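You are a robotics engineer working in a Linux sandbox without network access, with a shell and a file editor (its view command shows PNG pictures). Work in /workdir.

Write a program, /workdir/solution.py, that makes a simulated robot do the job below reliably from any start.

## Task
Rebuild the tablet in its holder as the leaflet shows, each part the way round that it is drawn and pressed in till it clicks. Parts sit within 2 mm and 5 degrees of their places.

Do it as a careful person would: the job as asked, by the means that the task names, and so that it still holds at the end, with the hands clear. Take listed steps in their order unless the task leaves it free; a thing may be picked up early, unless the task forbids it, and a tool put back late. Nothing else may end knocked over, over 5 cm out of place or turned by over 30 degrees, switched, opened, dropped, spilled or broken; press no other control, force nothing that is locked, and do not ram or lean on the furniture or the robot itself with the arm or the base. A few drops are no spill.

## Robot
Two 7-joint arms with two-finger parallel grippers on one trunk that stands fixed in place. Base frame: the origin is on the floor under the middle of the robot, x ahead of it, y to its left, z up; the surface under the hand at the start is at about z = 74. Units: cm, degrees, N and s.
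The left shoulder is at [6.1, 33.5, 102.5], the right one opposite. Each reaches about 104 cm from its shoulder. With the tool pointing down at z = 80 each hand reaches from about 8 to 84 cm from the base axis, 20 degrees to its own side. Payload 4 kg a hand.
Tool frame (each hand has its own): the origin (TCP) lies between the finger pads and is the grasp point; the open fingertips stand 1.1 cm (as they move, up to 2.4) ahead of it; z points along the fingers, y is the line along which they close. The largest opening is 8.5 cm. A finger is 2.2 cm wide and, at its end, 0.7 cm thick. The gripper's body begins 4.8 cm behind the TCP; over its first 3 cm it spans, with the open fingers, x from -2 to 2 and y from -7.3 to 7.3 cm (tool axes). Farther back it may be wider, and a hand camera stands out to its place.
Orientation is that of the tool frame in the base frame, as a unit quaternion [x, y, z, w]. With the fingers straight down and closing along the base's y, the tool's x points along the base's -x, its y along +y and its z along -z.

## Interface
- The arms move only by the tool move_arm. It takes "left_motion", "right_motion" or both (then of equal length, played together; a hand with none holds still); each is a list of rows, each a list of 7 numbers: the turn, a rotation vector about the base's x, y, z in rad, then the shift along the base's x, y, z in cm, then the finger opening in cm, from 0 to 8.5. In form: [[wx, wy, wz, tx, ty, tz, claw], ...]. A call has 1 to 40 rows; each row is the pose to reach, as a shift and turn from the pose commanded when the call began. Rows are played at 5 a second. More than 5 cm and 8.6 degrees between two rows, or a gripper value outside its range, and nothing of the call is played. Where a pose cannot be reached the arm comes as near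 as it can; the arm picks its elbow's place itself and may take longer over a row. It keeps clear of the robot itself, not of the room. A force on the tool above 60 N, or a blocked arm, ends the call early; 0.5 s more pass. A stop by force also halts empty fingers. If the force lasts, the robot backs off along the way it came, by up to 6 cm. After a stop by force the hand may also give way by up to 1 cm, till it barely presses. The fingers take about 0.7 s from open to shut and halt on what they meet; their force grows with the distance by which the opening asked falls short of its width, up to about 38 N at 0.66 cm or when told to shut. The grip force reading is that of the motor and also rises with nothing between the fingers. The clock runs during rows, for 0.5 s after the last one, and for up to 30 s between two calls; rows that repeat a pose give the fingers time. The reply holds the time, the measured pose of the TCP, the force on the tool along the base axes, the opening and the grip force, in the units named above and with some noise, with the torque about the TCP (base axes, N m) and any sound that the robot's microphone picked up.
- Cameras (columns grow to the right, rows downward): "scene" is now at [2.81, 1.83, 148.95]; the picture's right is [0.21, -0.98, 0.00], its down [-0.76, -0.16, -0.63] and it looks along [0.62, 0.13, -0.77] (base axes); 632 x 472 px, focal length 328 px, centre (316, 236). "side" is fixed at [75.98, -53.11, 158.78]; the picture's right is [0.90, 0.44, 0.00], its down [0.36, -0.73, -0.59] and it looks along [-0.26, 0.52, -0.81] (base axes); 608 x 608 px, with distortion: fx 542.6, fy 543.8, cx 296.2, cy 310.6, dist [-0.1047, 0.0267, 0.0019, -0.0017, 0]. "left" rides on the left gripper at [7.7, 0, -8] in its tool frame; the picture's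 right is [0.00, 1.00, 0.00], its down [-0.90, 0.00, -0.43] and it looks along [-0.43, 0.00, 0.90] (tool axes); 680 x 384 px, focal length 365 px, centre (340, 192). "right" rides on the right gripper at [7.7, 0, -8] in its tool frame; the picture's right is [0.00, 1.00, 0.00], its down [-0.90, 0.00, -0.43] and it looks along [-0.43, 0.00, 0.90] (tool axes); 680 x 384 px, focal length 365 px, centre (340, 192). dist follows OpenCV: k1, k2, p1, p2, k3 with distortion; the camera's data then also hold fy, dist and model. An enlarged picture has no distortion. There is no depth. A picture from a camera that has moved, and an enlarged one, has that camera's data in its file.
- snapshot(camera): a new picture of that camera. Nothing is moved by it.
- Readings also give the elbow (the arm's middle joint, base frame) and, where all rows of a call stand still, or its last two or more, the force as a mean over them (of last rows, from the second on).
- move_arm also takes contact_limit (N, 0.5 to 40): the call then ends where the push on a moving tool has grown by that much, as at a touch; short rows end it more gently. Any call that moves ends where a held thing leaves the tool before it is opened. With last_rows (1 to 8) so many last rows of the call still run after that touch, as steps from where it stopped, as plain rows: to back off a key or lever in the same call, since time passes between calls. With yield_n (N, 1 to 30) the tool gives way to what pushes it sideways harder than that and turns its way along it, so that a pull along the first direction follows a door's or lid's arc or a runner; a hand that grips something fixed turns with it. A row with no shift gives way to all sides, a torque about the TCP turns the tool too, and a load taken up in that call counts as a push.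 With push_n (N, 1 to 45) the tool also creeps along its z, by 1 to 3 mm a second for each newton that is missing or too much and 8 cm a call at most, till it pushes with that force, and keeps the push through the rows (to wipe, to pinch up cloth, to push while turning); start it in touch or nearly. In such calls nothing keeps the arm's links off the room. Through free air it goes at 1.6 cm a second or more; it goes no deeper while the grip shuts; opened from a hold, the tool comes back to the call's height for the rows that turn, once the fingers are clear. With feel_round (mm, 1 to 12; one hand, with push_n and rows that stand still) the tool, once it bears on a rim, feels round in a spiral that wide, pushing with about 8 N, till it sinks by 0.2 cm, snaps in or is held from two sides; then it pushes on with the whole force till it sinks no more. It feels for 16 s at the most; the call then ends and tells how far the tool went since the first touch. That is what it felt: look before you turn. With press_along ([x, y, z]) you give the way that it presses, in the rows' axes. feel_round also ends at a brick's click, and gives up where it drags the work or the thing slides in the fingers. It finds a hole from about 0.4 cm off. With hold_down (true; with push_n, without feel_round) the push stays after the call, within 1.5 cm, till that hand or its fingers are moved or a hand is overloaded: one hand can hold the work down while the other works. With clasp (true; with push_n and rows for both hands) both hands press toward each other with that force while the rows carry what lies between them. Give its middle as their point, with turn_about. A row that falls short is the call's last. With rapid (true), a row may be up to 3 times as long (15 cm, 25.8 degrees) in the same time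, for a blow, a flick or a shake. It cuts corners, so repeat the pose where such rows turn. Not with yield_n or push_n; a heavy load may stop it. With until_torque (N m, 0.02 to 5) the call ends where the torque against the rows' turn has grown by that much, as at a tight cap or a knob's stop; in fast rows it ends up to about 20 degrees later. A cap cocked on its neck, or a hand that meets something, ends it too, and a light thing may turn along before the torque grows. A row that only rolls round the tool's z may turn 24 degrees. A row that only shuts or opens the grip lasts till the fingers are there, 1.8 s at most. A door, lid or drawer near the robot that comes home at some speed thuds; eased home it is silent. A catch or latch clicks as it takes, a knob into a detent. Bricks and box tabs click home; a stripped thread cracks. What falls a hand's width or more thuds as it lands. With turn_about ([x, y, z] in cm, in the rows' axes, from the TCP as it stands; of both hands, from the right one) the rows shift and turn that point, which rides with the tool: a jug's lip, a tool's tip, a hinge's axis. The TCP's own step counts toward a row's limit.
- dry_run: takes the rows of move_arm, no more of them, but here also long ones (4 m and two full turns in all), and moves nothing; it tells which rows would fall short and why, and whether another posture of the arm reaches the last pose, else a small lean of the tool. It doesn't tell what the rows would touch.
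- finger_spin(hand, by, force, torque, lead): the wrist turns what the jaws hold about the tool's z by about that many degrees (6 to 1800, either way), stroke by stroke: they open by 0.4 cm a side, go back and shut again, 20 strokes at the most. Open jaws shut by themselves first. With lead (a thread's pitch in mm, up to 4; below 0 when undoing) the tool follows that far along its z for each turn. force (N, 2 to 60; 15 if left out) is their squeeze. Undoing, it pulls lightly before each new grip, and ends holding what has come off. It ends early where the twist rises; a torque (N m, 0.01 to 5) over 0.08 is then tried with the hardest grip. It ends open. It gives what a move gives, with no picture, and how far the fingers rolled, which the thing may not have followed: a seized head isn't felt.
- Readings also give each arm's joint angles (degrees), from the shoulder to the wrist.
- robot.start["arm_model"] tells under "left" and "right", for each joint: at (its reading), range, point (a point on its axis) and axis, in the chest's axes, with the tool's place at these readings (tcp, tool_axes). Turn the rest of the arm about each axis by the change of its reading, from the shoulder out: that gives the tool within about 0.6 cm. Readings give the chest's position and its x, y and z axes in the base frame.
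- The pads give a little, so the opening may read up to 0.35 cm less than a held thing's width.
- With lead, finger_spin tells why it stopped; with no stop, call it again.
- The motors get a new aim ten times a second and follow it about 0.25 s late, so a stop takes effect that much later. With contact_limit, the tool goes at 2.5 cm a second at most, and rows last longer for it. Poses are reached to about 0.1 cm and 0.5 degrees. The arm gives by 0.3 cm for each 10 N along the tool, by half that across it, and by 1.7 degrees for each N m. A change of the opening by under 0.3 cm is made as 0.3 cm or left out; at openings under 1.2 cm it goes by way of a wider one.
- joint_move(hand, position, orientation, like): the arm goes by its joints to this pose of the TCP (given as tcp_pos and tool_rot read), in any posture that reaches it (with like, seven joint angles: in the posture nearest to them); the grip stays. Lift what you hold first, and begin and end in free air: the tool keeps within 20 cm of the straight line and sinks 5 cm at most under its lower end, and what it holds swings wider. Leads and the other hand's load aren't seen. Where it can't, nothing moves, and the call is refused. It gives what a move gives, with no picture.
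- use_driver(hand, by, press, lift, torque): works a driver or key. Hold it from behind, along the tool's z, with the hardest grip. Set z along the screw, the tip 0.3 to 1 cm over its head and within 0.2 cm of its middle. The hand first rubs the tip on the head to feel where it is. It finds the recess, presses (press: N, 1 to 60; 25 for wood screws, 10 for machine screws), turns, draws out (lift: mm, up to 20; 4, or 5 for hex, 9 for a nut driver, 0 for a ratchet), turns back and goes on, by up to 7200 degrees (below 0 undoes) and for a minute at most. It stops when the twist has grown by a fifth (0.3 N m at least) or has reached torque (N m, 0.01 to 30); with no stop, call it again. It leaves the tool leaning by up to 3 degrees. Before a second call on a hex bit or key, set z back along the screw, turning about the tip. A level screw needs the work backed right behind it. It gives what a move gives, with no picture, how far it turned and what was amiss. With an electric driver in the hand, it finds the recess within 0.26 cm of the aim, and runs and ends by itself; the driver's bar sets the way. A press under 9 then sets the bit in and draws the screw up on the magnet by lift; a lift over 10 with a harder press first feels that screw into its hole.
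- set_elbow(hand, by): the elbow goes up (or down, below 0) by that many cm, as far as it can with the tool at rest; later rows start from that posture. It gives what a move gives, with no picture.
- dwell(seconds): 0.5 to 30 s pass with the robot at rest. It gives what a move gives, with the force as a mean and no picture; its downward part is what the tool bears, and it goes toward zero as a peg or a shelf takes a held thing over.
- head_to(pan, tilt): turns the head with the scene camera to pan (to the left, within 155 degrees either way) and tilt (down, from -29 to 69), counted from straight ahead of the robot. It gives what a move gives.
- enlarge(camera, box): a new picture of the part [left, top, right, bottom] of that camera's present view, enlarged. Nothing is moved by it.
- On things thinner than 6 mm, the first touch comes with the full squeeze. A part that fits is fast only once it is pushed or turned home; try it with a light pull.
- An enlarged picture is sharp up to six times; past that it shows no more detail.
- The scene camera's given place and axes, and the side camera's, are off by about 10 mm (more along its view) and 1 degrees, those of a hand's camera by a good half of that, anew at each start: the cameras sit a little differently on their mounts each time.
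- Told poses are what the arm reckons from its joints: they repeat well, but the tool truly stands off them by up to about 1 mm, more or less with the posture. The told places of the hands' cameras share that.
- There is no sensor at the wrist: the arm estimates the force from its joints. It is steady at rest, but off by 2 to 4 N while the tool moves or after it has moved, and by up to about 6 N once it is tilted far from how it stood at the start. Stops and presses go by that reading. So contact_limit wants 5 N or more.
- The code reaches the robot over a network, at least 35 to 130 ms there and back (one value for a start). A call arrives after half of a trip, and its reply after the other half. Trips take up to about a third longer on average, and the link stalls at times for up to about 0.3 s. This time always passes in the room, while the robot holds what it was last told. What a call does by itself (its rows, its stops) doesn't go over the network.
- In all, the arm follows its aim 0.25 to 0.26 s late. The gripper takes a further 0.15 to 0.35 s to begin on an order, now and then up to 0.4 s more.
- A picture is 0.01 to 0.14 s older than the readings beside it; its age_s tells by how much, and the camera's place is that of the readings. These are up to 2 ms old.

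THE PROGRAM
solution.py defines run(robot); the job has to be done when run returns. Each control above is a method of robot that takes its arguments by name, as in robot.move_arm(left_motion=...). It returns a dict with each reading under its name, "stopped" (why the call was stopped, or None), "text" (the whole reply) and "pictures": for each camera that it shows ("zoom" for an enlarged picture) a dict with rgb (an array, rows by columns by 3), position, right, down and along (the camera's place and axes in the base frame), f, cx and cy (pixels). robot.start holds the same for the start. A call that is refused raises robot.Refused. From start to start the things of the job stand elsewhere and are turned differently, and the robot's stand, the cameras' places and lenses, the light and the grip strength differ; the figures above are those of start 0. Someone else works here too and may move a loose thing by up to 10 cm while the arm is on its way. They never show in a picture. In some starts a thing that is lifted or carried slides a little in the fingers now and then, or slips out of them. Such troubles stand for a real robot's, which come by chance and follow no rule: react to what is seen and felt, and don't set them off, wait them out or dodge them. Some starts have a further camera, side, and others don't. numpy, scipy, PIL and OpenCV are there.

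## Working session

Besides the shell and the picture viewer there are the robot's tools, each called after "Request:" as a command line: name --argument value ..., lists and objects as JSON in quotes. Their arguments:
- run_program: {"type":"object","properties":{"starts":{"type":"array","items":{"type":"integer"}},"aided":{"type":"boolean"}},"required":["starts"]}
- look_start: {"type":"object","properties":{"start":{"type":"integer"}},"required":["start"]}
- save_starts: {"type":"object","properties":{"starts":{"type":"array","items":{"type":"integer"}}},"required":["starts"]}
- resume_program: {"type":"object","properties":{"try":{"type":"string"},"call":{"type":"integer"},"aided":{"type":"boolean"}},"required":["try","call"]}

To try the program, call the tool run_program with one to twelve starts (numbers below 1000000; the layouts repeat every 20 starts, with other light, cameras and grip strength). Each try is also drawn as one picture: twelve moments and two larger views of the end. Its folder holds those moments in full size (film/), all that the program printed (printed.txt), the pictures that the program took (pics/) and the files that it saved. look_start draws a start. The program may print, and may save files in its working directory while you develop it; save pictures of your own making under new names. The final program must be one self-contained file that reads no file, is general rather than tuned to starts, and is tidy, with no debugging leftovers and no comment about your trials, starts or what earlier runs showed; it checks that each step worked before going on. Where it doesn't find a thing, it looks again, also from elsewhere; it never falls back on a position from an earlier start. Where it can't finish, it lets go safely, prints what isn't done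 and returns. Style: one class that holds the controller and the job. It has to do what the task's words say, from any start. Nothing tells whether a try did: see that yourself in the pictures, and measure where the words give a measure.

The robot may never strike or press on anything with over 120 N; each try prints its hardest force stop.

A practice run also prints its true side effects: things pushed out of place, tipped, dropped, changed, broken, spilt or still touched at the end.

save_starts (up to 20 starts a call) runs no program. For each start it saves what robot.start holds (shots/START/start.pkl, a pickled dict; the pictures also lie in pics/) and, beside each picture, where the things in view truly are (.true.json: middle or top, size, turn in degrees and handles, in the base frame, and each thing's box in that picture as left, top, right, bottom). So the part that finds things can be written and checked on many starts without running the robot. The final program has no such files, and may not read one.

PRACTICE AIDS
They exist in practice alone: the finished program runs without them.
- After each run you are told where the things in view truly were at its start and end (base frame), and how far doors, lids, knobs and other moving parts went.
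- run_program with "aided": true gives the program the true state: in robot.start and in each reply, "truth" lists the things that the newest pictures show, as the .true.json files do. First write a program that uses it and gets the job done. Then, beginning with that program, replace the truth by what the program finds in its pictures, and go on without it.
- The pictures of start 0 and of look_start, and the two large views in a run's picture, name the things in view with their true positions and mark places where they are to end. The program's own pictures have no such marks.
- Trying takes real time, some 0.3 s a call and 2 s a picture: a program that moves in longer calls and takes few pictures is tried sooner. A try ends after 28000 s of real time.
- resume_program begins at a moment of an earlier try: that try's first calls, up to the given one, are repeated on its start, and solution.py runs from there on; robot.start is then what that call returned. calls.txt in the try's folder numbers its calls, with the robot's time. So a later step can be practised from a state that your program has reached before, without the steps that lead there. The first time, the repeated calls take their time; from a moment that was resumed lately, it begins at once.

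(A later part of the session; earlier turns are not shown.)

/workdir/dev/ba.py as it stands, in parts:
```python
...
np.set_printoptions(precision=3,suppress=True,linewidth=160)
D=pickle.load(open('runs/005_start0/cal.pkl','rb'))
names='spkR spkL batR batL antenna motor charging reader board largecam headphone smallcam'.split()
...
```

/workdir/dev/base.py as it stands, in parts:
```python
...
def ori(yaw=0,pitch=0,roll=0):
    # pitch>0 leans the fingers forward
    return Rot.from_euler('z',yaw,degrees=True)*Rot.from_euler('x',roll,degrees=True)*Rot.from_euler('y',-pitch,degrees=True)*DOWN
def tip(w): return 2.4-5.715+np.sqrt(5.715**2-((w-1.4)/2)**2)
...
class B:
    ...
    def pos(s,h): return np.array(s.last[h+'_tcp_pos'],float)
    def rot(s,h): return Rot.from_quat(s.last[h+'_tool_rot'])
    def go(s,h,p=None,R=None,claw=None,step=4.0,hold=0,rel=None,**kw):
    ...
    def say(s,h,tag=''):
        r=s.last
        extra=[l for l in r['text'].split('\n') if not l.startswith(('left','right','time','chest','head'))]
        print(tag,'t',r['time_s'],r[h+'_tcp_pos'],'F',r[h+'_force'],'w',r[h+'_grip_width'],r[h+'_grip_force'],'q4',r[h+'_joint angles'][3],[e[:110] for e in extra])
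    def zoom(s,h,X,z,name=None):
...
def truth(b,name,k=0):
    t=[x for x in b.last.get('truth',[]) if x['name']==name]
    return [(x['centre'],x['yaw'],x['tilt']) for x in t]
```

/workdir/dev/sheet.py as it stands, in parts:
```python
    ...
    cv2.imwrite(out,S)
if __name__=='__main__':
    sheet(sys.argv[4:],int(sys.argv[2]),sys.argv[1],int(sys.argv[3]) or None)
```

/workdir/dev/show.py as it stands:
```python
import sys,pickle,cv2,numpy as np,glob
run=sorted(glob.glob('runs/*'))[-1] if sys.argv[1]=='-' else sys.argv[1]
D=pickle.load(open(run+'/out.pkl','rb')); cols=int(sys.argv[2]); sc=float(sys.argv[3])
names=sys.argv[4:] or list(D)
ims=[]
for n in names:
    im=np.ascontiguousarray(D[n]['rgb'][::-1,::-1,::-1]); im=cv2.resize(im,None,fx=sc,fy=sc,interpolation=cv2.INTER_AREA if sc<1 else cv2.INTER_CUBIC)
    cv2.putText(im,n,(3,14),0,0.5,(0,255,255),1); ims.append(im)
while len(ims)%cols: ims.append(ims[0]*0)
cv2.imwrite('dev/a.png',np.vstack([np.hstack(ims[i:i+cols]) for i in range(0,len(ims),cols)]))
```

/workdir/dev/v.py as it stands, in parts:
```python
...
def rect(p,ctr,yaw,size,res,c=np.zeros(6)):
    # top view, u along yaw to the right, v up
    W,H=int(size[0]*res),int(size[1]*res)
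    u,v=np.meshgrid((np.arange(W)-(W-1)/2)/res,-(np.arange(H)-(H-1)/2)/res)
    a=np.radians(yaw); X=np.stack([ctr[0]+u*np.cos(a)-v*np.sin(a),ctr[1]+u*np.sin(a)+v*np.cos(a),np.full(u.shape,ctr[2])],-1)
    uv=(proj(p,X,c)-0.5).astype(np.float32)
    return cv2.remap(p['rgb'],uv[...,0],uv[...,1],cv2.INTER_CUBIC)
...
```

Request:
run_program --starts '[0]' --aided true

```text
start 0: the program ran to its end; ended at 89 s after 68 calls; force stops 0; side effects: none; picture: runs/008_start0/film.png
truly, at the start (base frame, cm): main board middle [59.0, 38.5, 75.7], turned -80.0 degrees; large camera middle [65.0, -5.4, 75.8], turned -91.0 degrees; small camera middle [59.6, -16.7, 75.8], turned -92.0 degrees; card reader middle [65.4, -22.2, 75.7], turned 5.0 degrees; vibration motor middle [53.9, -11.3, 75.7], turned -87.0 degrees; headphone socket middle [59.4, -5.5, 75.8], turned -86.0 degrees; charging board middle [54.0, -16.9, 75.7], turned -87.0 degrees; antenna module middle [65.1, -11.0, 75.7], turned 1.0 degrees; loudspeaker middle [53.8, -5.7, 75.8], turned -88.0 degrees; loudspeaker middle [54.2, -22.5, 75.8], turned -85.0 degrees; tablet battery middle [49.7, 41.8, 75.7], turned -79.0 degrees; tablet battery middle [51.3, 32.3, 75.7], turned -79.0 degrees; wide shield middle [65.2, -16.6, 75.7], turned 2.0 degrees; small shield middle [59.8, -22.3, 75.7], turned -92.0 degrees; back cover middle [82.5, -14.1, 77.0], turned -96.0 degrees; camera window middle [59.5, -11.1, 75.7], turned -91.0 degrees
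truly, at the end (base frame, cm): main board middle [59.0, 38.5, 75.7], turned -80.0 degrees; large camera middle [65.0, -5.4, 75.8], turned -91.0 degrees; small camera middle [64.5, 6.0, 76.2], turned -94.0 degrees; card reader middle [65.4, -22.2, 75.7], turned 5.0 degrees; vibration motor middle [53.9, -11.3, 75.7], turned -87.0 degrees; headphone socket middle [59.4, -5.5, 75.8], turned -86.0 degrees; charging board middle [54.0, -16.9, 75.7], turned -87.0 degrees; antenna module middle [65.1, -11.0, 75.7], turned 1.0 degrees; loudspeaker middle [56.2, 4.0, 76.3], turned -90.0 degrees; loudspeaker middle [54.2, -22.5, 75.8], turned -85.0 degrees; tablet battery middle [49.7, 41.8, 75.7], turned -79.0 degrees; tablet battery middle [51.3, 32.3, 75.7], turned -79.0 degrees; wide shield middle [65.2, -16.6, 75.7], turned 2.0 degrees; small shield middle [59.8, -22.3, 75.7], turned -92.0 degrees; back cover middle [82.5, -14.1, 77.0], turned -96.0 degrees; camera window middle [59.5, -11.1, 75.7], turned -91.0 degrees
in row 8 (right hand): the force on the tool changed by as much as was asked; the commanded pose now l']
press t 31.1 [56.24, 4.09, 78.98] F [0.2, -1.1, 3.5] w 0.0 28.0 q4 62.1 []
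press t 32.2 [56.25, 4.09, 78.98] F [-0.2, -1.8, 6.4] w 0.0 28.0 q4 62.2 []
press t 33.3 [56.28, 4.1, 78.98] F [-1.0, -2.6, 9.3] w 0.0 27.9 q4 62.1 []
press t 34.3 [56.29, 4.09, 78.96] F [-2.4, -2.8, 13.6] w 0.0 27.9 q4 62.2 []
press t 35.4 [56.27, 4.1, 78.88] F [-3.2, -4.7, 15.7] w 0.0 28.0 q4 62.1 ['heard: snap']
resync [0.52 4.93 0.21]
resync [0.37  2.9   1.858]
charging board grip t 42.3 [54.36, -13.98, 79.96] F [0.4, -0.4, 1.2] w 1.68 0.1 q4 88.1 []
resync [ -7.22  -17.8     2.848]
above t 44.5 [54.37, -13.94, 82.37] F [0.8, -1.5, -0.1] w 1.68 0.1 q4 87.1 []
down t 47.9 [54.36, -13.89, 81.02] F [-0.2, 0.0, -0.5] w 1.68 0.1 q4 87.6 []
  part bottom over floor 2.497879447567257
open t 49.7 [54.36, -13.9, 81.02] F [-0.2, 0.1, -0.3] w 2.47 0.0 q4 87.6 []
[([54.0, -16.9, 75.7], -87.0, 0)]
resync [ -6.91 -17.02   3.09]
touch t 55.6 [54.73, -13.13, 81.55] F [0.5, -0.9, 0.3] w 0.19 0.0 q4 85.9 []
press t 56.7 [54.72, -13.13, 81.26] F [0.2, -1.1, -0.7] w 0.19 0.0 q4 86.0 []
press t 57.7 [54.72, -13.14, 81.07] F [0.1, -1.9, -1.1] w 0.19 0.0 q4 86.1 []
press t 58.8 [54.7, -13.14, 80.77] F [0.7, -0.8, -0.9] w 0.19 0.0 q4 86.2 []
press t 59.8 [54.71, -13.14, 80.54] F [0.9, -0.3, -1.4] w 0.19 0.1 q4 86.3 []
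press t 60.9 [54.71, -13.14, 80.24] F [0.9, -0.7, -1.2] w 0.19 0.0 q4 86.4 []
small camera grip t 67.7 [59.63, -16.65, 78.12] F [0.2, -0.3, -0.3] w 1.01 20.6 q4 78.9 []
above t 71.3 [64.47, 6.04, 79.61] F [0.1, -1.5, 0.1] w 1.01 20.5 q4 30.7 []
resync [0.05  0.04  0.374]
down t 74.9 [64.54, 6.1, 78.65] F [-0.9, -0.6, 3.7] w 1.01 20.7 q4 31.0 []
  part bottom over floor 0.0735006346844358
open t 77.1 [64.52, 6.09, 78.65] F [0.1, -0.4, -0.5] w 1.49 0.1 q4 30.7 []
resync [-0.03  0.   -0.4 ]
[([64.5, 6.0, 76.3], -94.0, 0)]
touch t 83.0 [64.51, 6.11, 78.95] F [0.6, -0.8, 0.8] w 0.0 27.8 q4 30.6 ['stopped in row 8 (right hand): the force on the tool changed by as much as was asked; the commanded pose now l']
press t 84.1 [64.53, 6.08, 78.93] F [0.0, -0.3, 3.9] w 0.0 26.8 q4 31.0 []
press t 85.2 [64.51, 6.09, 78.92] F [0.5, -1.0, 6.3] w 0.0 27.7 q4 31.4 []
press t 86.2 [64.52, 6.1, 78.91] F [-2.0, -2.7, 9.5] w 0.0 27.4 q4 31.0 []
press t 87.3 [64.52, 6.07, 78.8] F [-3.3, -3.7, 12.2] w 0.0 28.1 q4 31.0 ['heard: snap']
press t 88.3 [64.52, 6.07, 78.8] F [-4.0, -4.3, 14.6] w 0.0 27.9 q4 31.1 []
```

```bash
cd /workdir; cat $(ls -d runs/* | tail -1)/printed.txt | cut -c1-230 | head -24; python3 dev/show.py - 4 0.72
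```

```text
floor t 10.1 [58.47, 8.99, 78.31] F [0.1, -1.0, 0.8] w 1.39 0.0 q4 45.9 ['stopped in row 12 (right hand): the force on the tool changed by as much as was asked; the commanded pose now ']
loudspeaker grip t 15.8 [53.78, -5.76, 78.12] F [0.7, -1.3, 1.3] w 2.21 17.5 q4 82.0 []
above t 18.7 [56.16, 4.07, 79.59] F [0.8, -0.4, -0.9] w 2.21 17.8 q4 62.3 []
down t 22.2 [56.21, 4.07, 78.69] F [1.3, -0.9, 0.3] w 2.21 18.1 q4 62.4 ['stopped in row 13 (right hand): the force on the tool changed by as much as was asked; the commanded pose now ']
  part bottom over floor 0.12401543590932818
open t 24.0 [56.16, 4.06, 78.68] F [1.3, -1.0, -0.5] w 2.71 0.1 q4 62.5 []
[([56.1, 4.0, 76.4], -90.0, 0), ([54.2, -22.5, 75.8], -85.0, 0)]
touch t 30.1 [56.21, 4.07, 79.0] F [-0.1, -0.7, -0.4] w 0.0 27.9 q4 62.7 ['stopped in row 8 (right hand): the force on the tool changed by as much as was asked; the commanded pose now l']
press t 31.1 [56.24, 4.09, 78.98] F [0.2, -1.1, 3.5] w 0.0 28.0 q4 62.1 []
press t 32.2 [56.25, 4.09, 78.98] F [-0.2, -1.8, 6.4] w 0.0 28.0 q4 62.2 []
press t 33.3 [56.28, 4.1, 78.98] F [-1.0, -2.6, 9.3] w 0.0 27.9 q4 62.1 []
press t 34.3 [56.29, 4.09, 78.96] F [-2.4, -2.8, 13.6] w 0.0 27.9 q4 62.2 []
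press t 35.4 [56.27, 4.1, 78.88] F [-3.2, -4.7, 15.7] w 0.0 28.0 q4 62.1 ['heard: snap']
resync [0.52 4.93 0.21]
resync [0.37  2.9   1.858]
charging board grip t 42.3 [54.36, -13.98, 79.96] F [0.4, -0.4, 1.2] w 1.68 0.1 q4 88.1 []
resync [ -7.22  -17.8     2.848]
above t 44.5 [54.37, -13.94, 82.37] F [0.8, -1.5, -0.1] w 1.68 0.1 q4 87.1 []
down t 47.9 [54.36, -13.89, 81.02] F [-0.2, 0.0, -0.5] w 1.68 0.1 q4 87.6 []
  part bottom over floor 2.497879447567257
open t 49.7 [54.36, -13.9, 81.02] F [-0.2, 0.1, -0.3] w 2.47 0.0 q4 87.6 []
[([54.0, -16.9, 75.7], -87.0, 0)]
resync [ -6.91 -17.02   3.09]
touch t 55.6 [54.73, -13.13, 81.55] F [0.5, -0.9, 0.3] w 0.19 0.0 q4 85.9 []
```

View /workdir/dev/a.png

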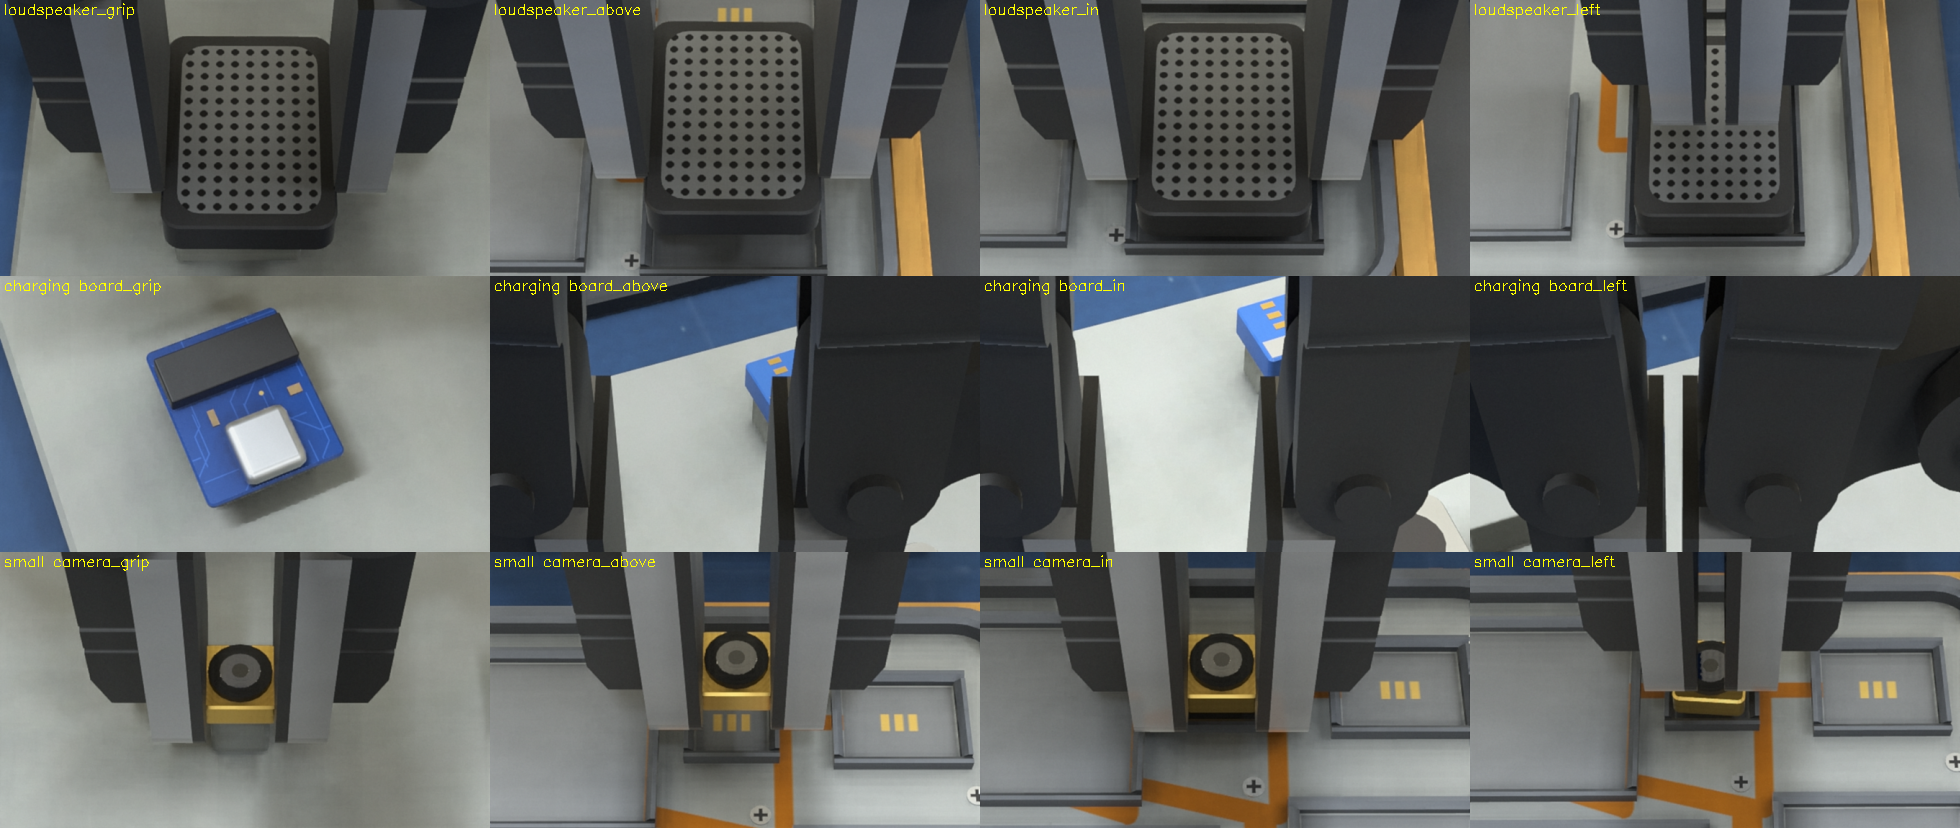

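```bash
cd /workdir
cat > dev/m.py <<'E'
import sys; sys.path.insert(0,'dev')
from v import *
def grid(im,size,res,step=1):
    im=np.ascontiguousarray(im); H,W=im.shape[:2]
    for u in np.arange(-20,20,step):
        x=int(round((W-1)/2+u*res)); cv2.line(im,(x,0),(x,8),(255,255,0),1); cv2.putText(im,'%g'%u,(x-6,20),0,0.35,(255,255,0),1)
        y=int(round((H-1)/2-u*res)); cv2.line(im,(0,y),(8,y),(255,255,0),1); cv2.putText(im,'%g'%u,(10,y+4),0,0.35,(255,255,0),1)
    return im
cL=np.load('dev/cam0_left.npy'); cR=np.load('dev/cam0_right.npy')
if __name__=='__main__':
    D=pickle.load(open('runs/006_start0/out.pkl','rb'))
    a=grid(rect(D['cov_top'],(82.5,-14.1,77.22),-96,(22,14),45,cR),(22,14),45)
    p=pickle.load(open('runs/005_start0/cal.pkl','rb'))[0][1]
    b=grid(rect(p,(56.307+3.9,11.99,76.3),-90,(22,14),45,cL),(22,14),45)
    cv2.imwrite('dev/a.png',np.hstack([a,b])[...,::-1])
E
python3 dev/m.py
```

```text
(no output)
```

View /workdir/dev/a.png

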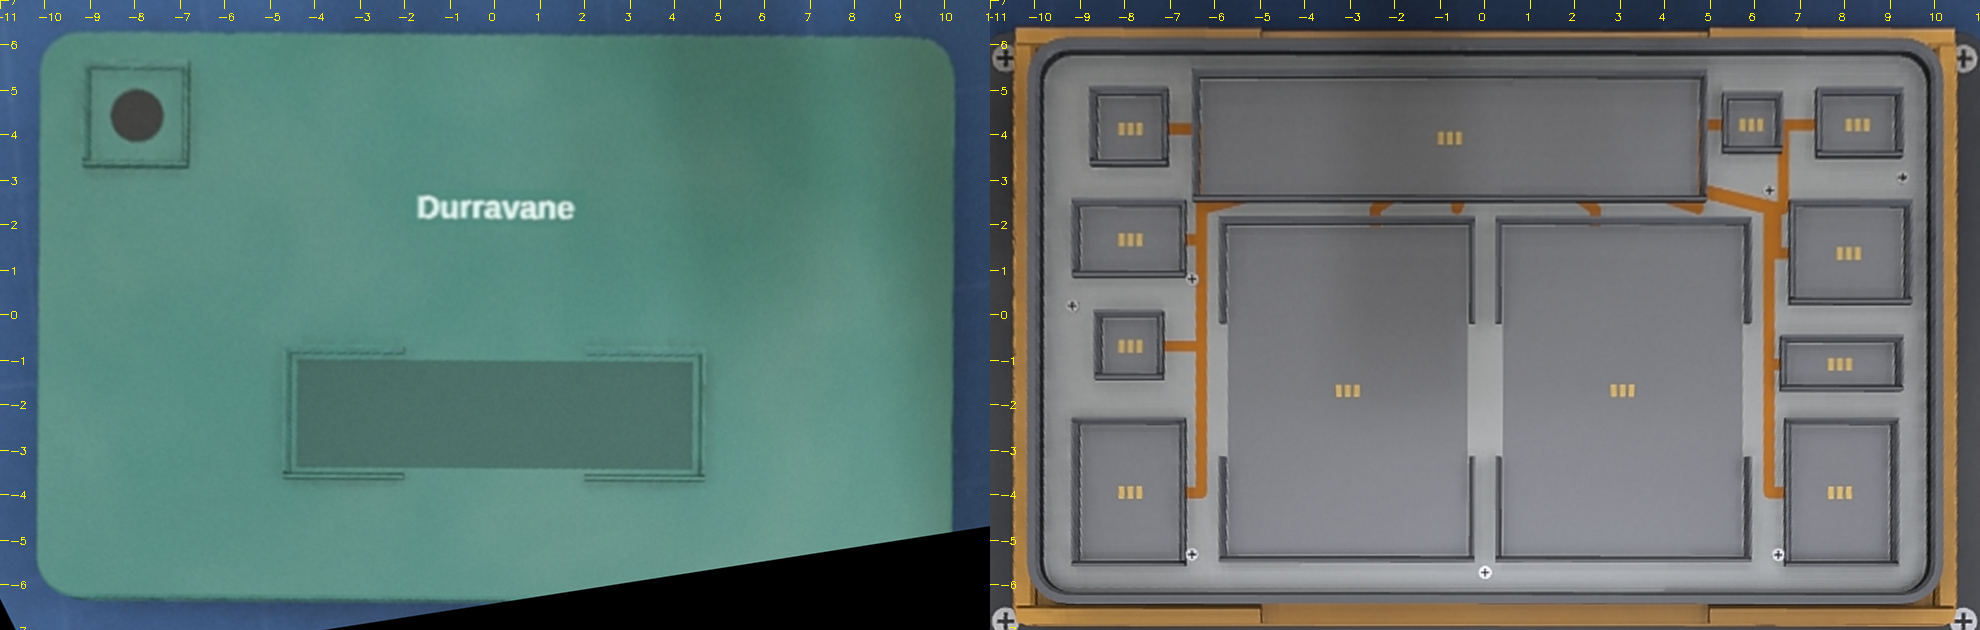

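```bash
cd /workdir
python3 - <<'E'
import pickle,cv2,numpy as np
D=pickle.load(open('runs/006_start0/out.pkl','rb'))
def g(n): return (255*(D[n]['rgb'][::-1,::-1,::-1]/255.)**0.45).astype(np.uint8)
a=cv2.resize(g('cov_under')[80:260,0:450],None,fx=2,fy=2,interpolation=cv2.INTER_CUBIC)
b=cv2.resize(g('cov_under2')[140:200,125:275],None,fx=6,fy=6,interpolation=cv2.INTER_CUBIC)
cv2.imwrite('dev/a.png',np.hstack([a,b]))
E
```

```text
(no output)
```

View /workdir/dev/a.png

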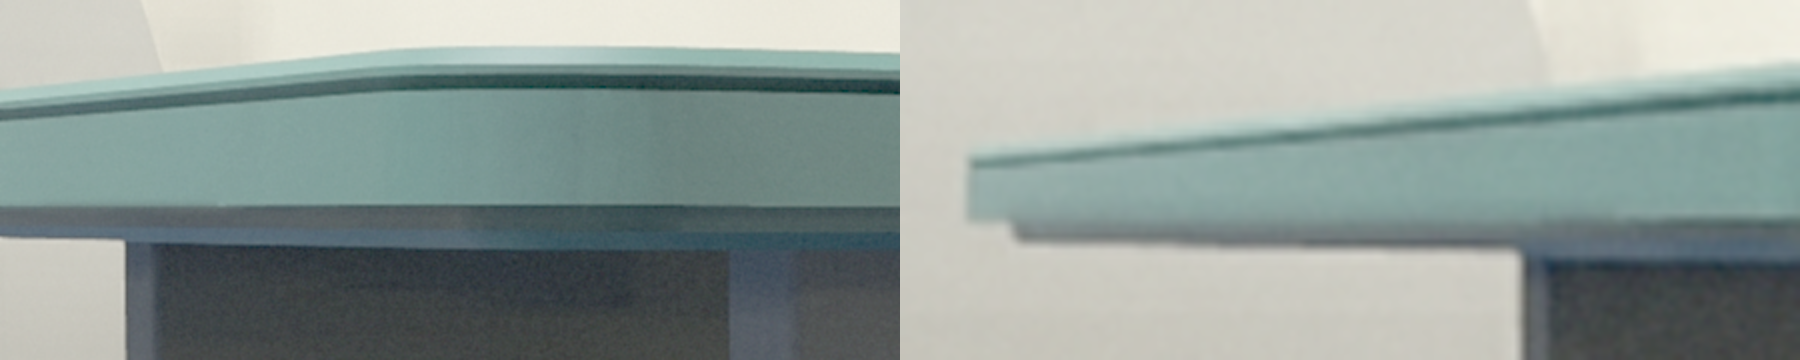

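```bash
cd /workdir
cat dev/base.py > solution.py; cat >> solution.py <<'E'
def run(robot):
    b=B(robot)
    b.go('left',[45,40,105])
    h='right'
    C=np.array([82.5,-14.1]); yaw=-6; a=np.radians(yaw); V=np.array([np.cos(a),np.sin(a)]); U=np.array([V[1],-V[0]])
    th=35
    def tcp(xy,z,w,yaw,th=th):
        R=ori(yaw,th); return np.r_[xy,z]-R.apply([1.1*np.sign(th),0,tip(w)])
    # table touches, straight and tilted
    for t in (0,15,35):
        b.go(h,tcp([45,-30],75.0,1.4,0,t),ori(0,t),claw=1.4,hold=2)
        b.go(h,rel=[0,0,-1.3],step=0.1,contact_limit=6); R=b.rot(h)
        print(t,'corner z at table',(b.pos(h)+R.apply([1.1*np.sign(t),0,2.4]))[2]); b.go(h,rel=[0,0,3])
    b.go(h,rel=[0,0,6])
    G=C+7.38*U-1.6*V
    b.go(h,tcp(G,81,6.3,yaw),ori(yaw,th),claw=6.3,hold=2)
    b.go(h,tcp(G,77.8,6.3,yaw),hold=1)
    b.go(h,rel=[0,0,-1.0],step=0.08,contact_limit=5); b.say(h,'touch')
    z=(b.pos(h)+b.rot(h).apply([1.1,0,tip(6.3)]))[2]; print('corner z',z)
    b.zoom(h,[*G,77.2],2.5,'touch')
    b.go(h,tcp(G,z+0.02,5.65,yaw),hold=1)
    b.go(h,claw=5.0,hold=3); b.say(h,'grip')
    b.zoom(h,[*G,77.2],2.5,'grip')
    b.go(h,rel=[0,0,1.5],step=0.3,hold=1); b.say(h,'lift')
    b.zoom(h,[*G,78.7],1.2,'lift'); print(truth(b,'back cover'))
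    b.go(h,rel=[-3,0,0],step=2); b.go(h,rel=[3,0,0],step=3,hold=3); b.say(h,'moved')
    b.zoom(h,[*G,78.7],1.2,'moved'); print(truth(b,'back cover'))
E
```

```text
(no output)
```

Request:
run_program --starts '[0]' --aided true

```text
start 0: the program ran to its end; ended at 39 s after 23 calls; force stops 0; side effects: none; picture: runs/009_start0/film.png
truly, at the start (base frame, cm): main board middle [59.0, 38.5, 75.7], turned -80.0 degrees; large camera middle [65.0, -5.4, 75.8], turned -91.0 degrees; small camera middle [59.6, -16.7, 75.8], turned -92.0 degrees; card reader middle [65.4, -22.2, 75.7], turned 5.0 degrees; vibration motor middle [53.9, -11.3, 75.7], turned -87.0 degrees; headphone socket middle [59.4, -5.5, 75.8], turned -86.0 degrees; charging board middle [54.0, -16.9, 75.7], turned -87.0 degrees; antenna module middle [65.1, -11.0, 75.7], turned 1.0 degrees; loudspeaker middle [53.8, -5.7, 75.8], turned -88.0 degrees; loudspeaker middle [54.2, -22.5, 75.8], turned -85.0 degrees; tablet battery middle [49.7, 41.8, 75.7], turned -79.0 degrees; tablet battery middle [51.3, 32.3, 75.7], turned -79.0 degrees; wide shield middle [65.2, -16.6, 75.7], turned 2.0 degrees; small shield middle [59.8, -22.3, 75.7], turned -92.0 degrees; back cover middle [82.5, -14.1, 77.0], turned -96.0 degrees; camera window middle [59.5, -11.1, 75.7], turned -91.0 degrees
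truly, at the end (base frame, cm): main board middle [59.0, 38.5, 75.7], turned -80.0 degrees; large camera middle [65.0, -5.4, 75.8], turned -91.0 degrees; small camera middle [59.6, -16.7, 75.8], turned -92.0 degrees; card reader middle [65.4, -22.2, 75.7], turned 5.0 degrees; vibration motor middle [53.9, -11.3, 75.7], turned -87.0 degrees; headphone socket middle [59.4, -5.5, 75.8], turned -86.0 degrees; charging board middle [54.0, -16.9, 75.7], turned -87.0 degrees; antenna module middle [65.1, -11.0, 75.7], turned 1.0 degrees; loudspeaker middle [53.8, -5.7, 75.8], turned -88.0 degrees; loudspeaker middle [54.2, -22.5, 75.8], turned -85.0 degrees; tablet battery middle [49.7, 41.8, 75.7], turned -79.0 degrees; tablet battery middle [51.3, 32.3, 75.7], turned -79.0 degrees; wide shield middle [65.2, -16.6, 75.7], turned 2.0 degrees; small shield middle [59.8, -22.3, 75.7], turned -92.0 degrees; back cover middle [82.4, -14.6, 77.0], turned -96.0 degrees; camera window middle [59.5, -11.1, 75.7], turned -91.0 degrees
0 corner z at table 74.00000959997121
15 corner z at table 73.97849007053999
resync [ 0.206 -0.01   0.503]
35 corner z at table 74.18114897941628
touch t 30.9 [80.01, -21.26, 79.29] F [-0.9, -1.8, 6.2] w 6.31 0.4 q4 75.7 []
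corner z 77.14565687273854
grip t 34.0 [79.98, -21.22, 79.55] F [0.8, 0.2, 5.5] w 5.04 1.0 q4 75.7 []
lift t 36.0 [79.91, -21.32, 80.97] F [0.0, -2.0, 0.7] w 4.99 0.0 q4 75.6 []
[([82.4, -14.6, 77.0], -96.0, 0)]
moved t 38.6 [79.92, -21.3, 80.92] F [1.5, -1.7, 1.0] w 4.99 0.1 q4 75.5 []
[([82.4, -14.6, 77.0], -96.0, 0)]
```

```bash
cd /workdir; python3 dev/show.py - 2 0.9
```

```text
(no output)
```

View /workdir/dev/a.png

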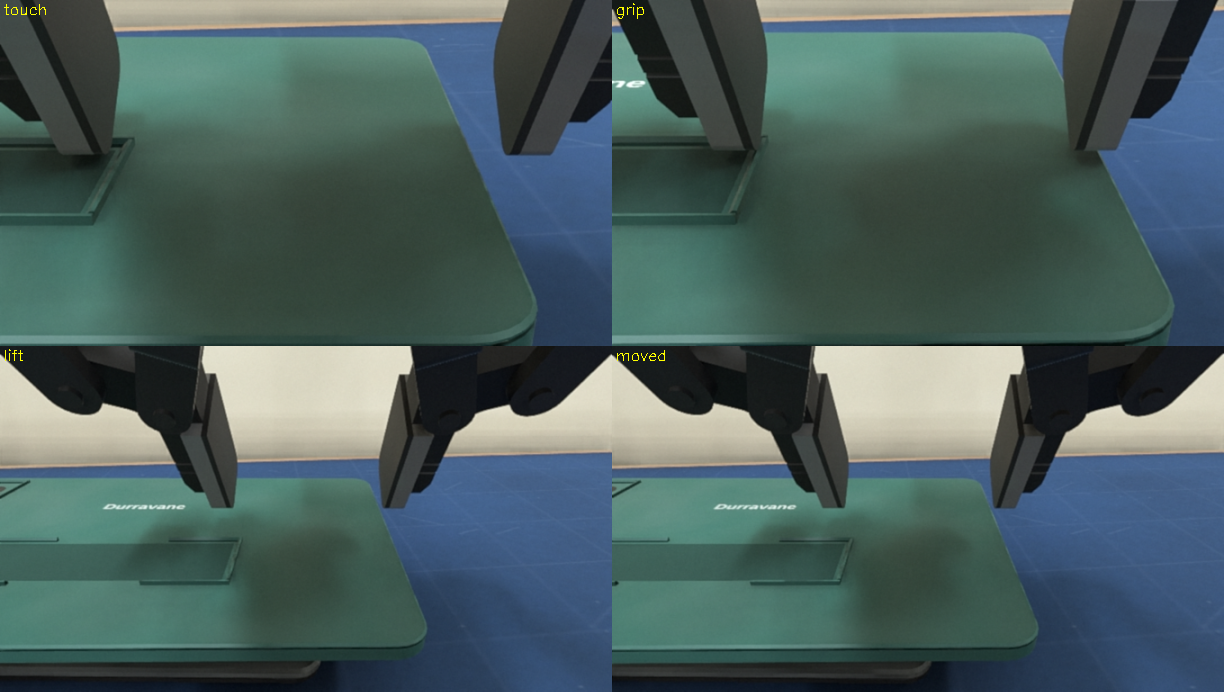

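```bash
cd /workdir
cat dev/base.py > solution.py; cat >> solution.py <<'E'
def run(robot):
    b=B(robot)
    b.go('left',[45,40,105])
    h='right'
    C=np.array([82.5,-14.1]); yaw=-6; a=np.radians(yaw); V=np.array([np.cos(a),np.sin(a)]); U=np.array([V[1],-V[0]])
    th=35; R=ori(yaw,th,4)
    def tcp(xy,z,w):
        return np.r_[xy,z]-R.apply([1.1,w/2,tip(w)])
    G=C+4.55*U-1.6*V
    b.go(h,tcp(G-0.3*U,82,6.3),R,claw=6.3,hold=2)
    b.go(h,tcp(G-0.3*U,77.8,6.3),hold=1)
    b.go(h,rel=[0,0,-1.4],step=0.1,contact_limit=5); b.say(h,'touch')
    z=(b.pos(h)+b.rot(h).apply([1.1,3.15,tip(6.3)]))[2]; print('corner z',z)
    b.zoom(h,[*G,77.2],6,'touch')
    b.go(h,tcp(G,z+0.0,5.65),hold=1); b.say(h,'set')
    b.go(h,claw=5.3,hold=3); b.say(h,'grip')
    b.zoom(h,[*G,77.2],6,'grip')
    b.go(h,rel=[0,0,1.5],step=0.3,hold=1); b.say(h,'lift')
    b.zoom(h,[*G,78.7],1.2,'lift'); print(truth(b,'back cover'))
    b.go(h,rel=[-3,0,0],step=2); b.go(h,rel=[3,0,0],step=3,hold=3); b.say(h,'moved')
    b.zoom(h,[*G,78.7],1.2,'moved'); print(truth(b,'back cover'))
E
```

```text
(no output)
```

Request:
run_program --starts '[0]' --aided true

```text
start 0: the program ran to its end; ended at 17 s after 13 calls; force stops 0; side effects: none; picture: runs/010_start0/film.png
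truly, at the start (base frame, cm): main board middle [59.0, 38.5, 75.7], turned -80.0 degrees; large camera middle [65.0, -5.4, 75.8], turned -91.0 degrees; small camera middle [59.6, -16.7, 75.8], turned -92.0 degrees; card reader middle [65.4, -22.2, 75.7], turned 5.0 degrees; vibration motor middle [53.9, -11.3, 75.7], turned -87.0 degrees; headphone socket middle [59.4, -5.5, 75.8], turned -86.0 degrees; charging board middle [54.0, -16.9, 75.7], turned -87.0 degrees; antenna module middle [65.1, -11.0, 75.7], turned 1.0 degrees; loudspeaker middle [53.8, -5.7, 75.8], turned -88.0 degrees; loudspeaker middle [54.2, -22.5, 75.8], turned -85.0 degrees; tablet battery middle [49.7, 41.8, 75.7], turned -79.0 degrees; tablet battery middle [51.3, 32.3, 75.7], turned -79.0 degrees; wide shield middle [65.2, -16.6, 75.7], turned 2.0 degrees; small shield middle [59.8, -22.3, 75.7], turned -92.0 degrees; back cover middle [82.5, -14.1, 77.0], turned -96.0 degrees; camera window middle [59.5, -11.1, 75.7], turned -91.0 degrees
truly, at the end (base frame, cm): main board middle [59.0, 38.5, 75.7], turned -80.0 degrees; large camera middle [65.0, -5.4, 75.8], turned -91.0 degrees; small camera middle [59.6, -16.7, 75.8], turned -92.0 degrees; card reader middle [65.4, -22.2, 75.7], turned 5.0 degrees; vibration motor middle [53.9, -11.3, 75.7], turned -87.0 degrees; headphone socket middle [59.4, -5.5, 75.8], turned -86.0 degrees; charging board middle [54.0, -16.9, 75.7], turned -87.0 degrees; antenna module middle [65.1, -11.0, 75.7], turned 1.0 degrees; loudspeaker middle [53.8, -5.7, 75.8], turned -88.0 degrees; loudspeaker middle [54.2, -22.5, 75.8], turned -85.0 degrees; tablet battery middle [49.7, 41.8, 75.7], turned -79.0 degrees; tablet battery middle [51.3, 32.3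, 75.7], turned -79.0 degrees; wide shield middle [65.2, -16.6, 75.7], turned 2.0 degrees; small shield middle [59.8, -22.3, 75.7], turned -92.0 degrees; back cover middle [82.6, -13.7, 77.0], turned -97.0 degrees; camera window middle [59.5, -11.1, 75.7], turned -91.0 degrees
touch t 9.7 [79.99, -21.48, 79.04] F [-0.2, -2.4, 3.4] w 6.31 0.1 q4 77.7 ['stopped in row 12 (right hand): the force on the tool changed by as much as was asked; the commanded pose now ']
corner z 77.1313984537551
set t 10.9 [79.89, -21.42, 79.11] F [0.7, -1.7, 1.7] w 6.31 0.1 q4 77.9 []
grip t 12.5 [79.92, -21.5, 79.28] F [0.7, -2.5, 6.0] w 5.28 0.1 q4 77.7 ['stopped in row 2 (right hand): the held thing left the tool; the commanded pose is now the measured one']
lift t 14.5 [79.88, -21.49, 80.8] F [1.4, -1.8, 2.7] w 5.28 0.1 q4 77.4 []
[([82.6, -13.7, 77.0], -97.0, 0)]
moved t 17.1 [79.84, -21.57, 80.72] F [0.3, -0.9, 3.4] w 5.28 0.0 q4 77.6 []
[([82.6, -13.7, 77.0], -97.0, 0)]
```

```bash
cd /workdir; python3 dev/show.py - 2 0.9
```

```text
(no output)
```

View /workdir/dev/a.png

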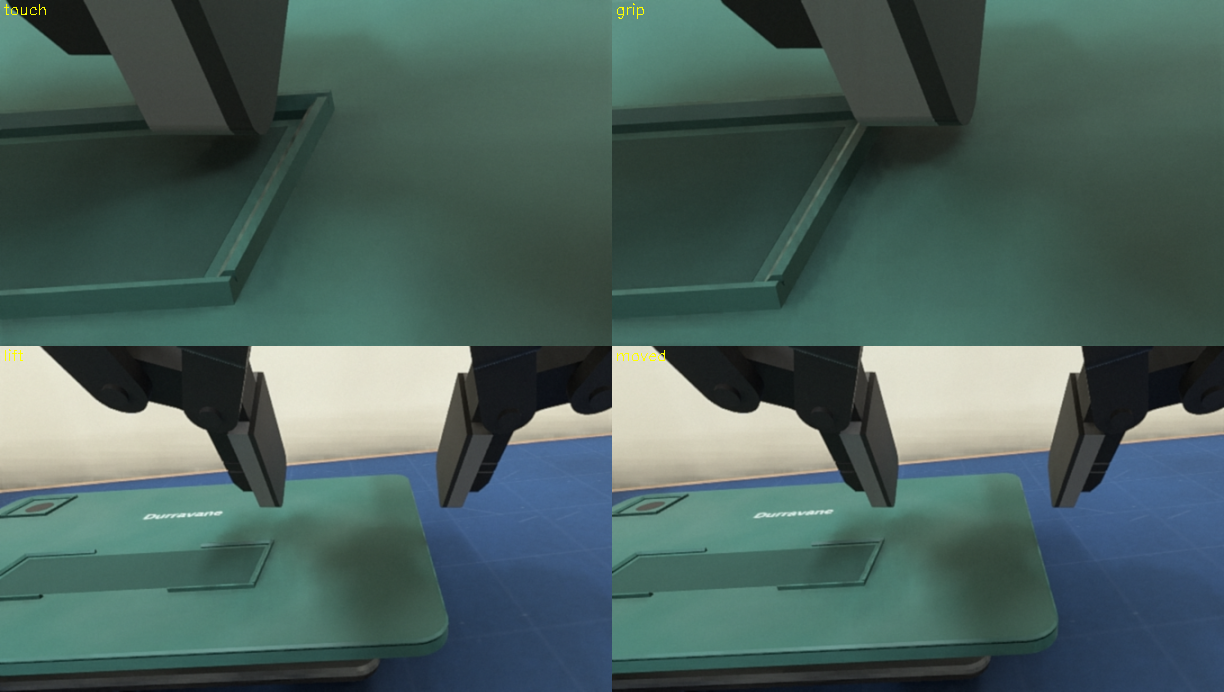

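```bash
cd /workdir
cat dev/base.py > solution.py; cat >> solution.py <<'E'
def run(robot):
    b=B(robot)
    h='right'
    C=np.array([71.1,-23.8]); yaw=1; a=np.radians(yaw); V=np.array([np.cos(a),np.sin(a)]); U=np.array([V[1],-V[0]])
    R=ori(yaw-90)
    G=C+3.3*U-2.2*V
    b.go(h,[*G,84],R,claw=3.8,hold=2)
    for sq in (0.25,0.7):
        b.go(h,[*G,77.25+0.5+tip(3.8)],claw=3.8,hold=1)
        b.go(h,rel=[0,0,-1.4],step=0.1,contact_limit=5); b.say(h,'touch')
        z=b.pos(h)[2]-tip(3.8); print('tip z',z)
        b.go(h,[*G,z+0.01+tip(3.0)],hold=1); b.say(h,'set')
        b.go(h,claw=3.0-sq,hold=3); b.say(h,'grip')
        b.zoom(h,[*G,77.2],3,'grip%g'%sq)
        b.go(h,rel=[0,0,1.0],step=0.3,hold=1); b.say(h,'lift'); print(truth(b,'back cover'))
        b.go(h,rel=[-3,0,0],step=3); b.go(h,rel=[3,0,0],step=3,hold=20); b.say(h,'moved')
        b.zoom(h,[*G,78.2],1.2,'moved%g'%sq); print(truth(b,'back cover'))
        b.go(h,rel=[0,0,-1.0],step=0.3,hold=1); b.go(h,claw=3.8,hold=2); b.go(h,rel=[0,0,1.0])
E
```

```text
(no output)
```

Request:
run_program --starts '[16]' --aided true

```text
start 16: the program ran to its end; ended at 39 s after 25 calls; force stops 0; side effects: none; picture: runs/011_start16/film.png
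truly, at the start (base frame, cm): main board middle [62.3, 39.1, 75.7], turned -101.0 degrees; large camera middle [59.4, -9.0, 75.8], turned -110.0 degrees; small camera middle [50.8, -18.1, 75.8], turned -110.0 degrees; card reader middle [54.5, -25.1, 75.7], turned -14.0 degrees; vibration motor middle [47.1, -11.1, 75.7], turned -105.0 degrees; headphone socket middle [54.0, -7.4, 75.8], turned -104.0 degrees; charging board middle [45.4, -16.5, 75.7], turned -105.0 degrees; antenna module middle [57.8, -14.4, 75.7], turned -17.0 degrees; loudspeaker middle [48.7, -5.7, 75.8], turned -106.0 degrees; loudspeaker middle [43.8, -21.8, 75.8], turned -104.0 degrees; tablet battery middle [54.8, 45.5, 75.7], turned -100.0 degrees; tablet battery middle [52.9, 36.1, 75.7], turned -100.0 degrees; wide shield middle [56.1, -19.7, 75.7], turned -16.0 degrees; small shield middle [49.1, -23.5, 75.7], turned -110.0 degrees; back cover middle [71.1, -23.8, 77.0], turned -89.0 degrees; camera window middle [52.4, -12.7, 75.7], turned -109.0 degrees
truly, at the end (base frame, cm): main board middle [62.3, 39.1, 75.7], turned -101.0 degrees; large camera middle [59.4, -9.0, 75.8], turned -110.0 degrees; small camera middle [50.8, -18.1, 75.8], turned -110.0 degrees; card reader middle [54.5, -25.1, 75.7], turned -14.0 degrees; vibration motor middle [47.1, -11.1, 75.7], turned -105.0 degrees; headphone socket middle [54.0, -7.4, 75.8], turned -104.0 degrees; charging board middle [45.4, -16.5, 75.7], turned -105.0 degrees; antenna module middle [57.8, -14.4, 75.7], turned -17.0 degrees; loudspeaker middle [48.7, -5.7, 75.8], turned -106.0 degrees; loudspeaker middle [43.8, -21.8, 75.8], turned -104.0 degrees; tablet battery middle [54.8, 45.5, 75.7], turned -100.0 degrees; tablet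 battery middle [52.9, 36.1, 75.7], turned -100.0 degrees; wide shield middle [56.1, -19.7, 75.7], turned -16.0 degrees; small shield middle [49.1, -23.5, 75.7], turned -110.0 degrees; back cover middle [71.2, -23.8, 77.0], turned -89.0 degrees; camera window middle [52.4, -12.7, 75.7], turned -109.0 degrees
touch t 6.8 [68.95, -27.14, 79.6] F [0.6, 0.1, 0.3] w 3.81 0.2 q4 59.7 ['stopped in row 9 (right hand): the force on the tool changed by as much as was asked; the commanded pose now l']
tip z 77.32740436323456
set t 7.8 [68.95, -27.15, 79.7] F [0.7, 0.7, 0.0] w 3.81 0.0 q4 59.7 []
grip t 9.8 [68.91, -27.13, 79.71] F [-1.7, 0.4, 1.0] w 2.88 3.9 q4 59.6 ['stopped in row 4 (right hand): the held thing left the tool; the commanded pose is now the measured one']
lift t 11.0 [68.95, -27.09, 80.56] F [0.1, -0.5, -1.8] w 2.88 1.4 q4 59.0 ['stopped in row 4 (right hand): the held thing left the tool; the commanded pose is now the measured one']
[([71.3, -23.8, 77.0], -89.0, 0)]
moved t 16.5 [68.91, -27.12, 80.6] F [1.2, 0.5, -2.4] w 2.75 0.1 q4 59.0 []
[([71.3, -23.8, 77.0], -89.0, 0)]
resync [0.042 0.058 0.27 ]
resync [-0.05 -0.02 -0.25]
touch t 24.1 [68.94, -27.09, 79.6] F [-1.2, 0.0, 0.9] w 3.76 0.1 q4 59.8 ['stopped in row 8 (right hand): the force on the tool changed by as much as was asked; the commanded pose now l']
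tip z 77.32740436323456
set t 25.1 [68.95, -27.08, 79.71] F [-1.0, -0.7, 0.4] w 3.76 0.0 q4 59.8 []
grip t 27.1 [68.93, -27.07, 79.88] F [-0.5, 0.8, -0.7] w 2.16 0.1 q4 59.1 ['stopped in row 4 (right hand): the held thing left the tool; the commanded pose is now the measured one']
resync [-0.028  0.058  0.259]
lift t 28.8 [68.93, -27.08, 80.94] F [0.1, -0.2, -1.3] w 2.16 0.1 q4 58.6 []
[([71.2, -23.8, 77.0], -89.0, 0)]
moved t 34.3 [68.91, -27.1, 80.87] F [0.6, -1.2, 0.2] w 2.16 0.0 q4 58.7 []
[([71.2, -23.8, 77.0], -89.0, 0)]
```

```bash
cd /workdir; python3 dev/show.py - 4 0.7
```

```text
(no output)
```

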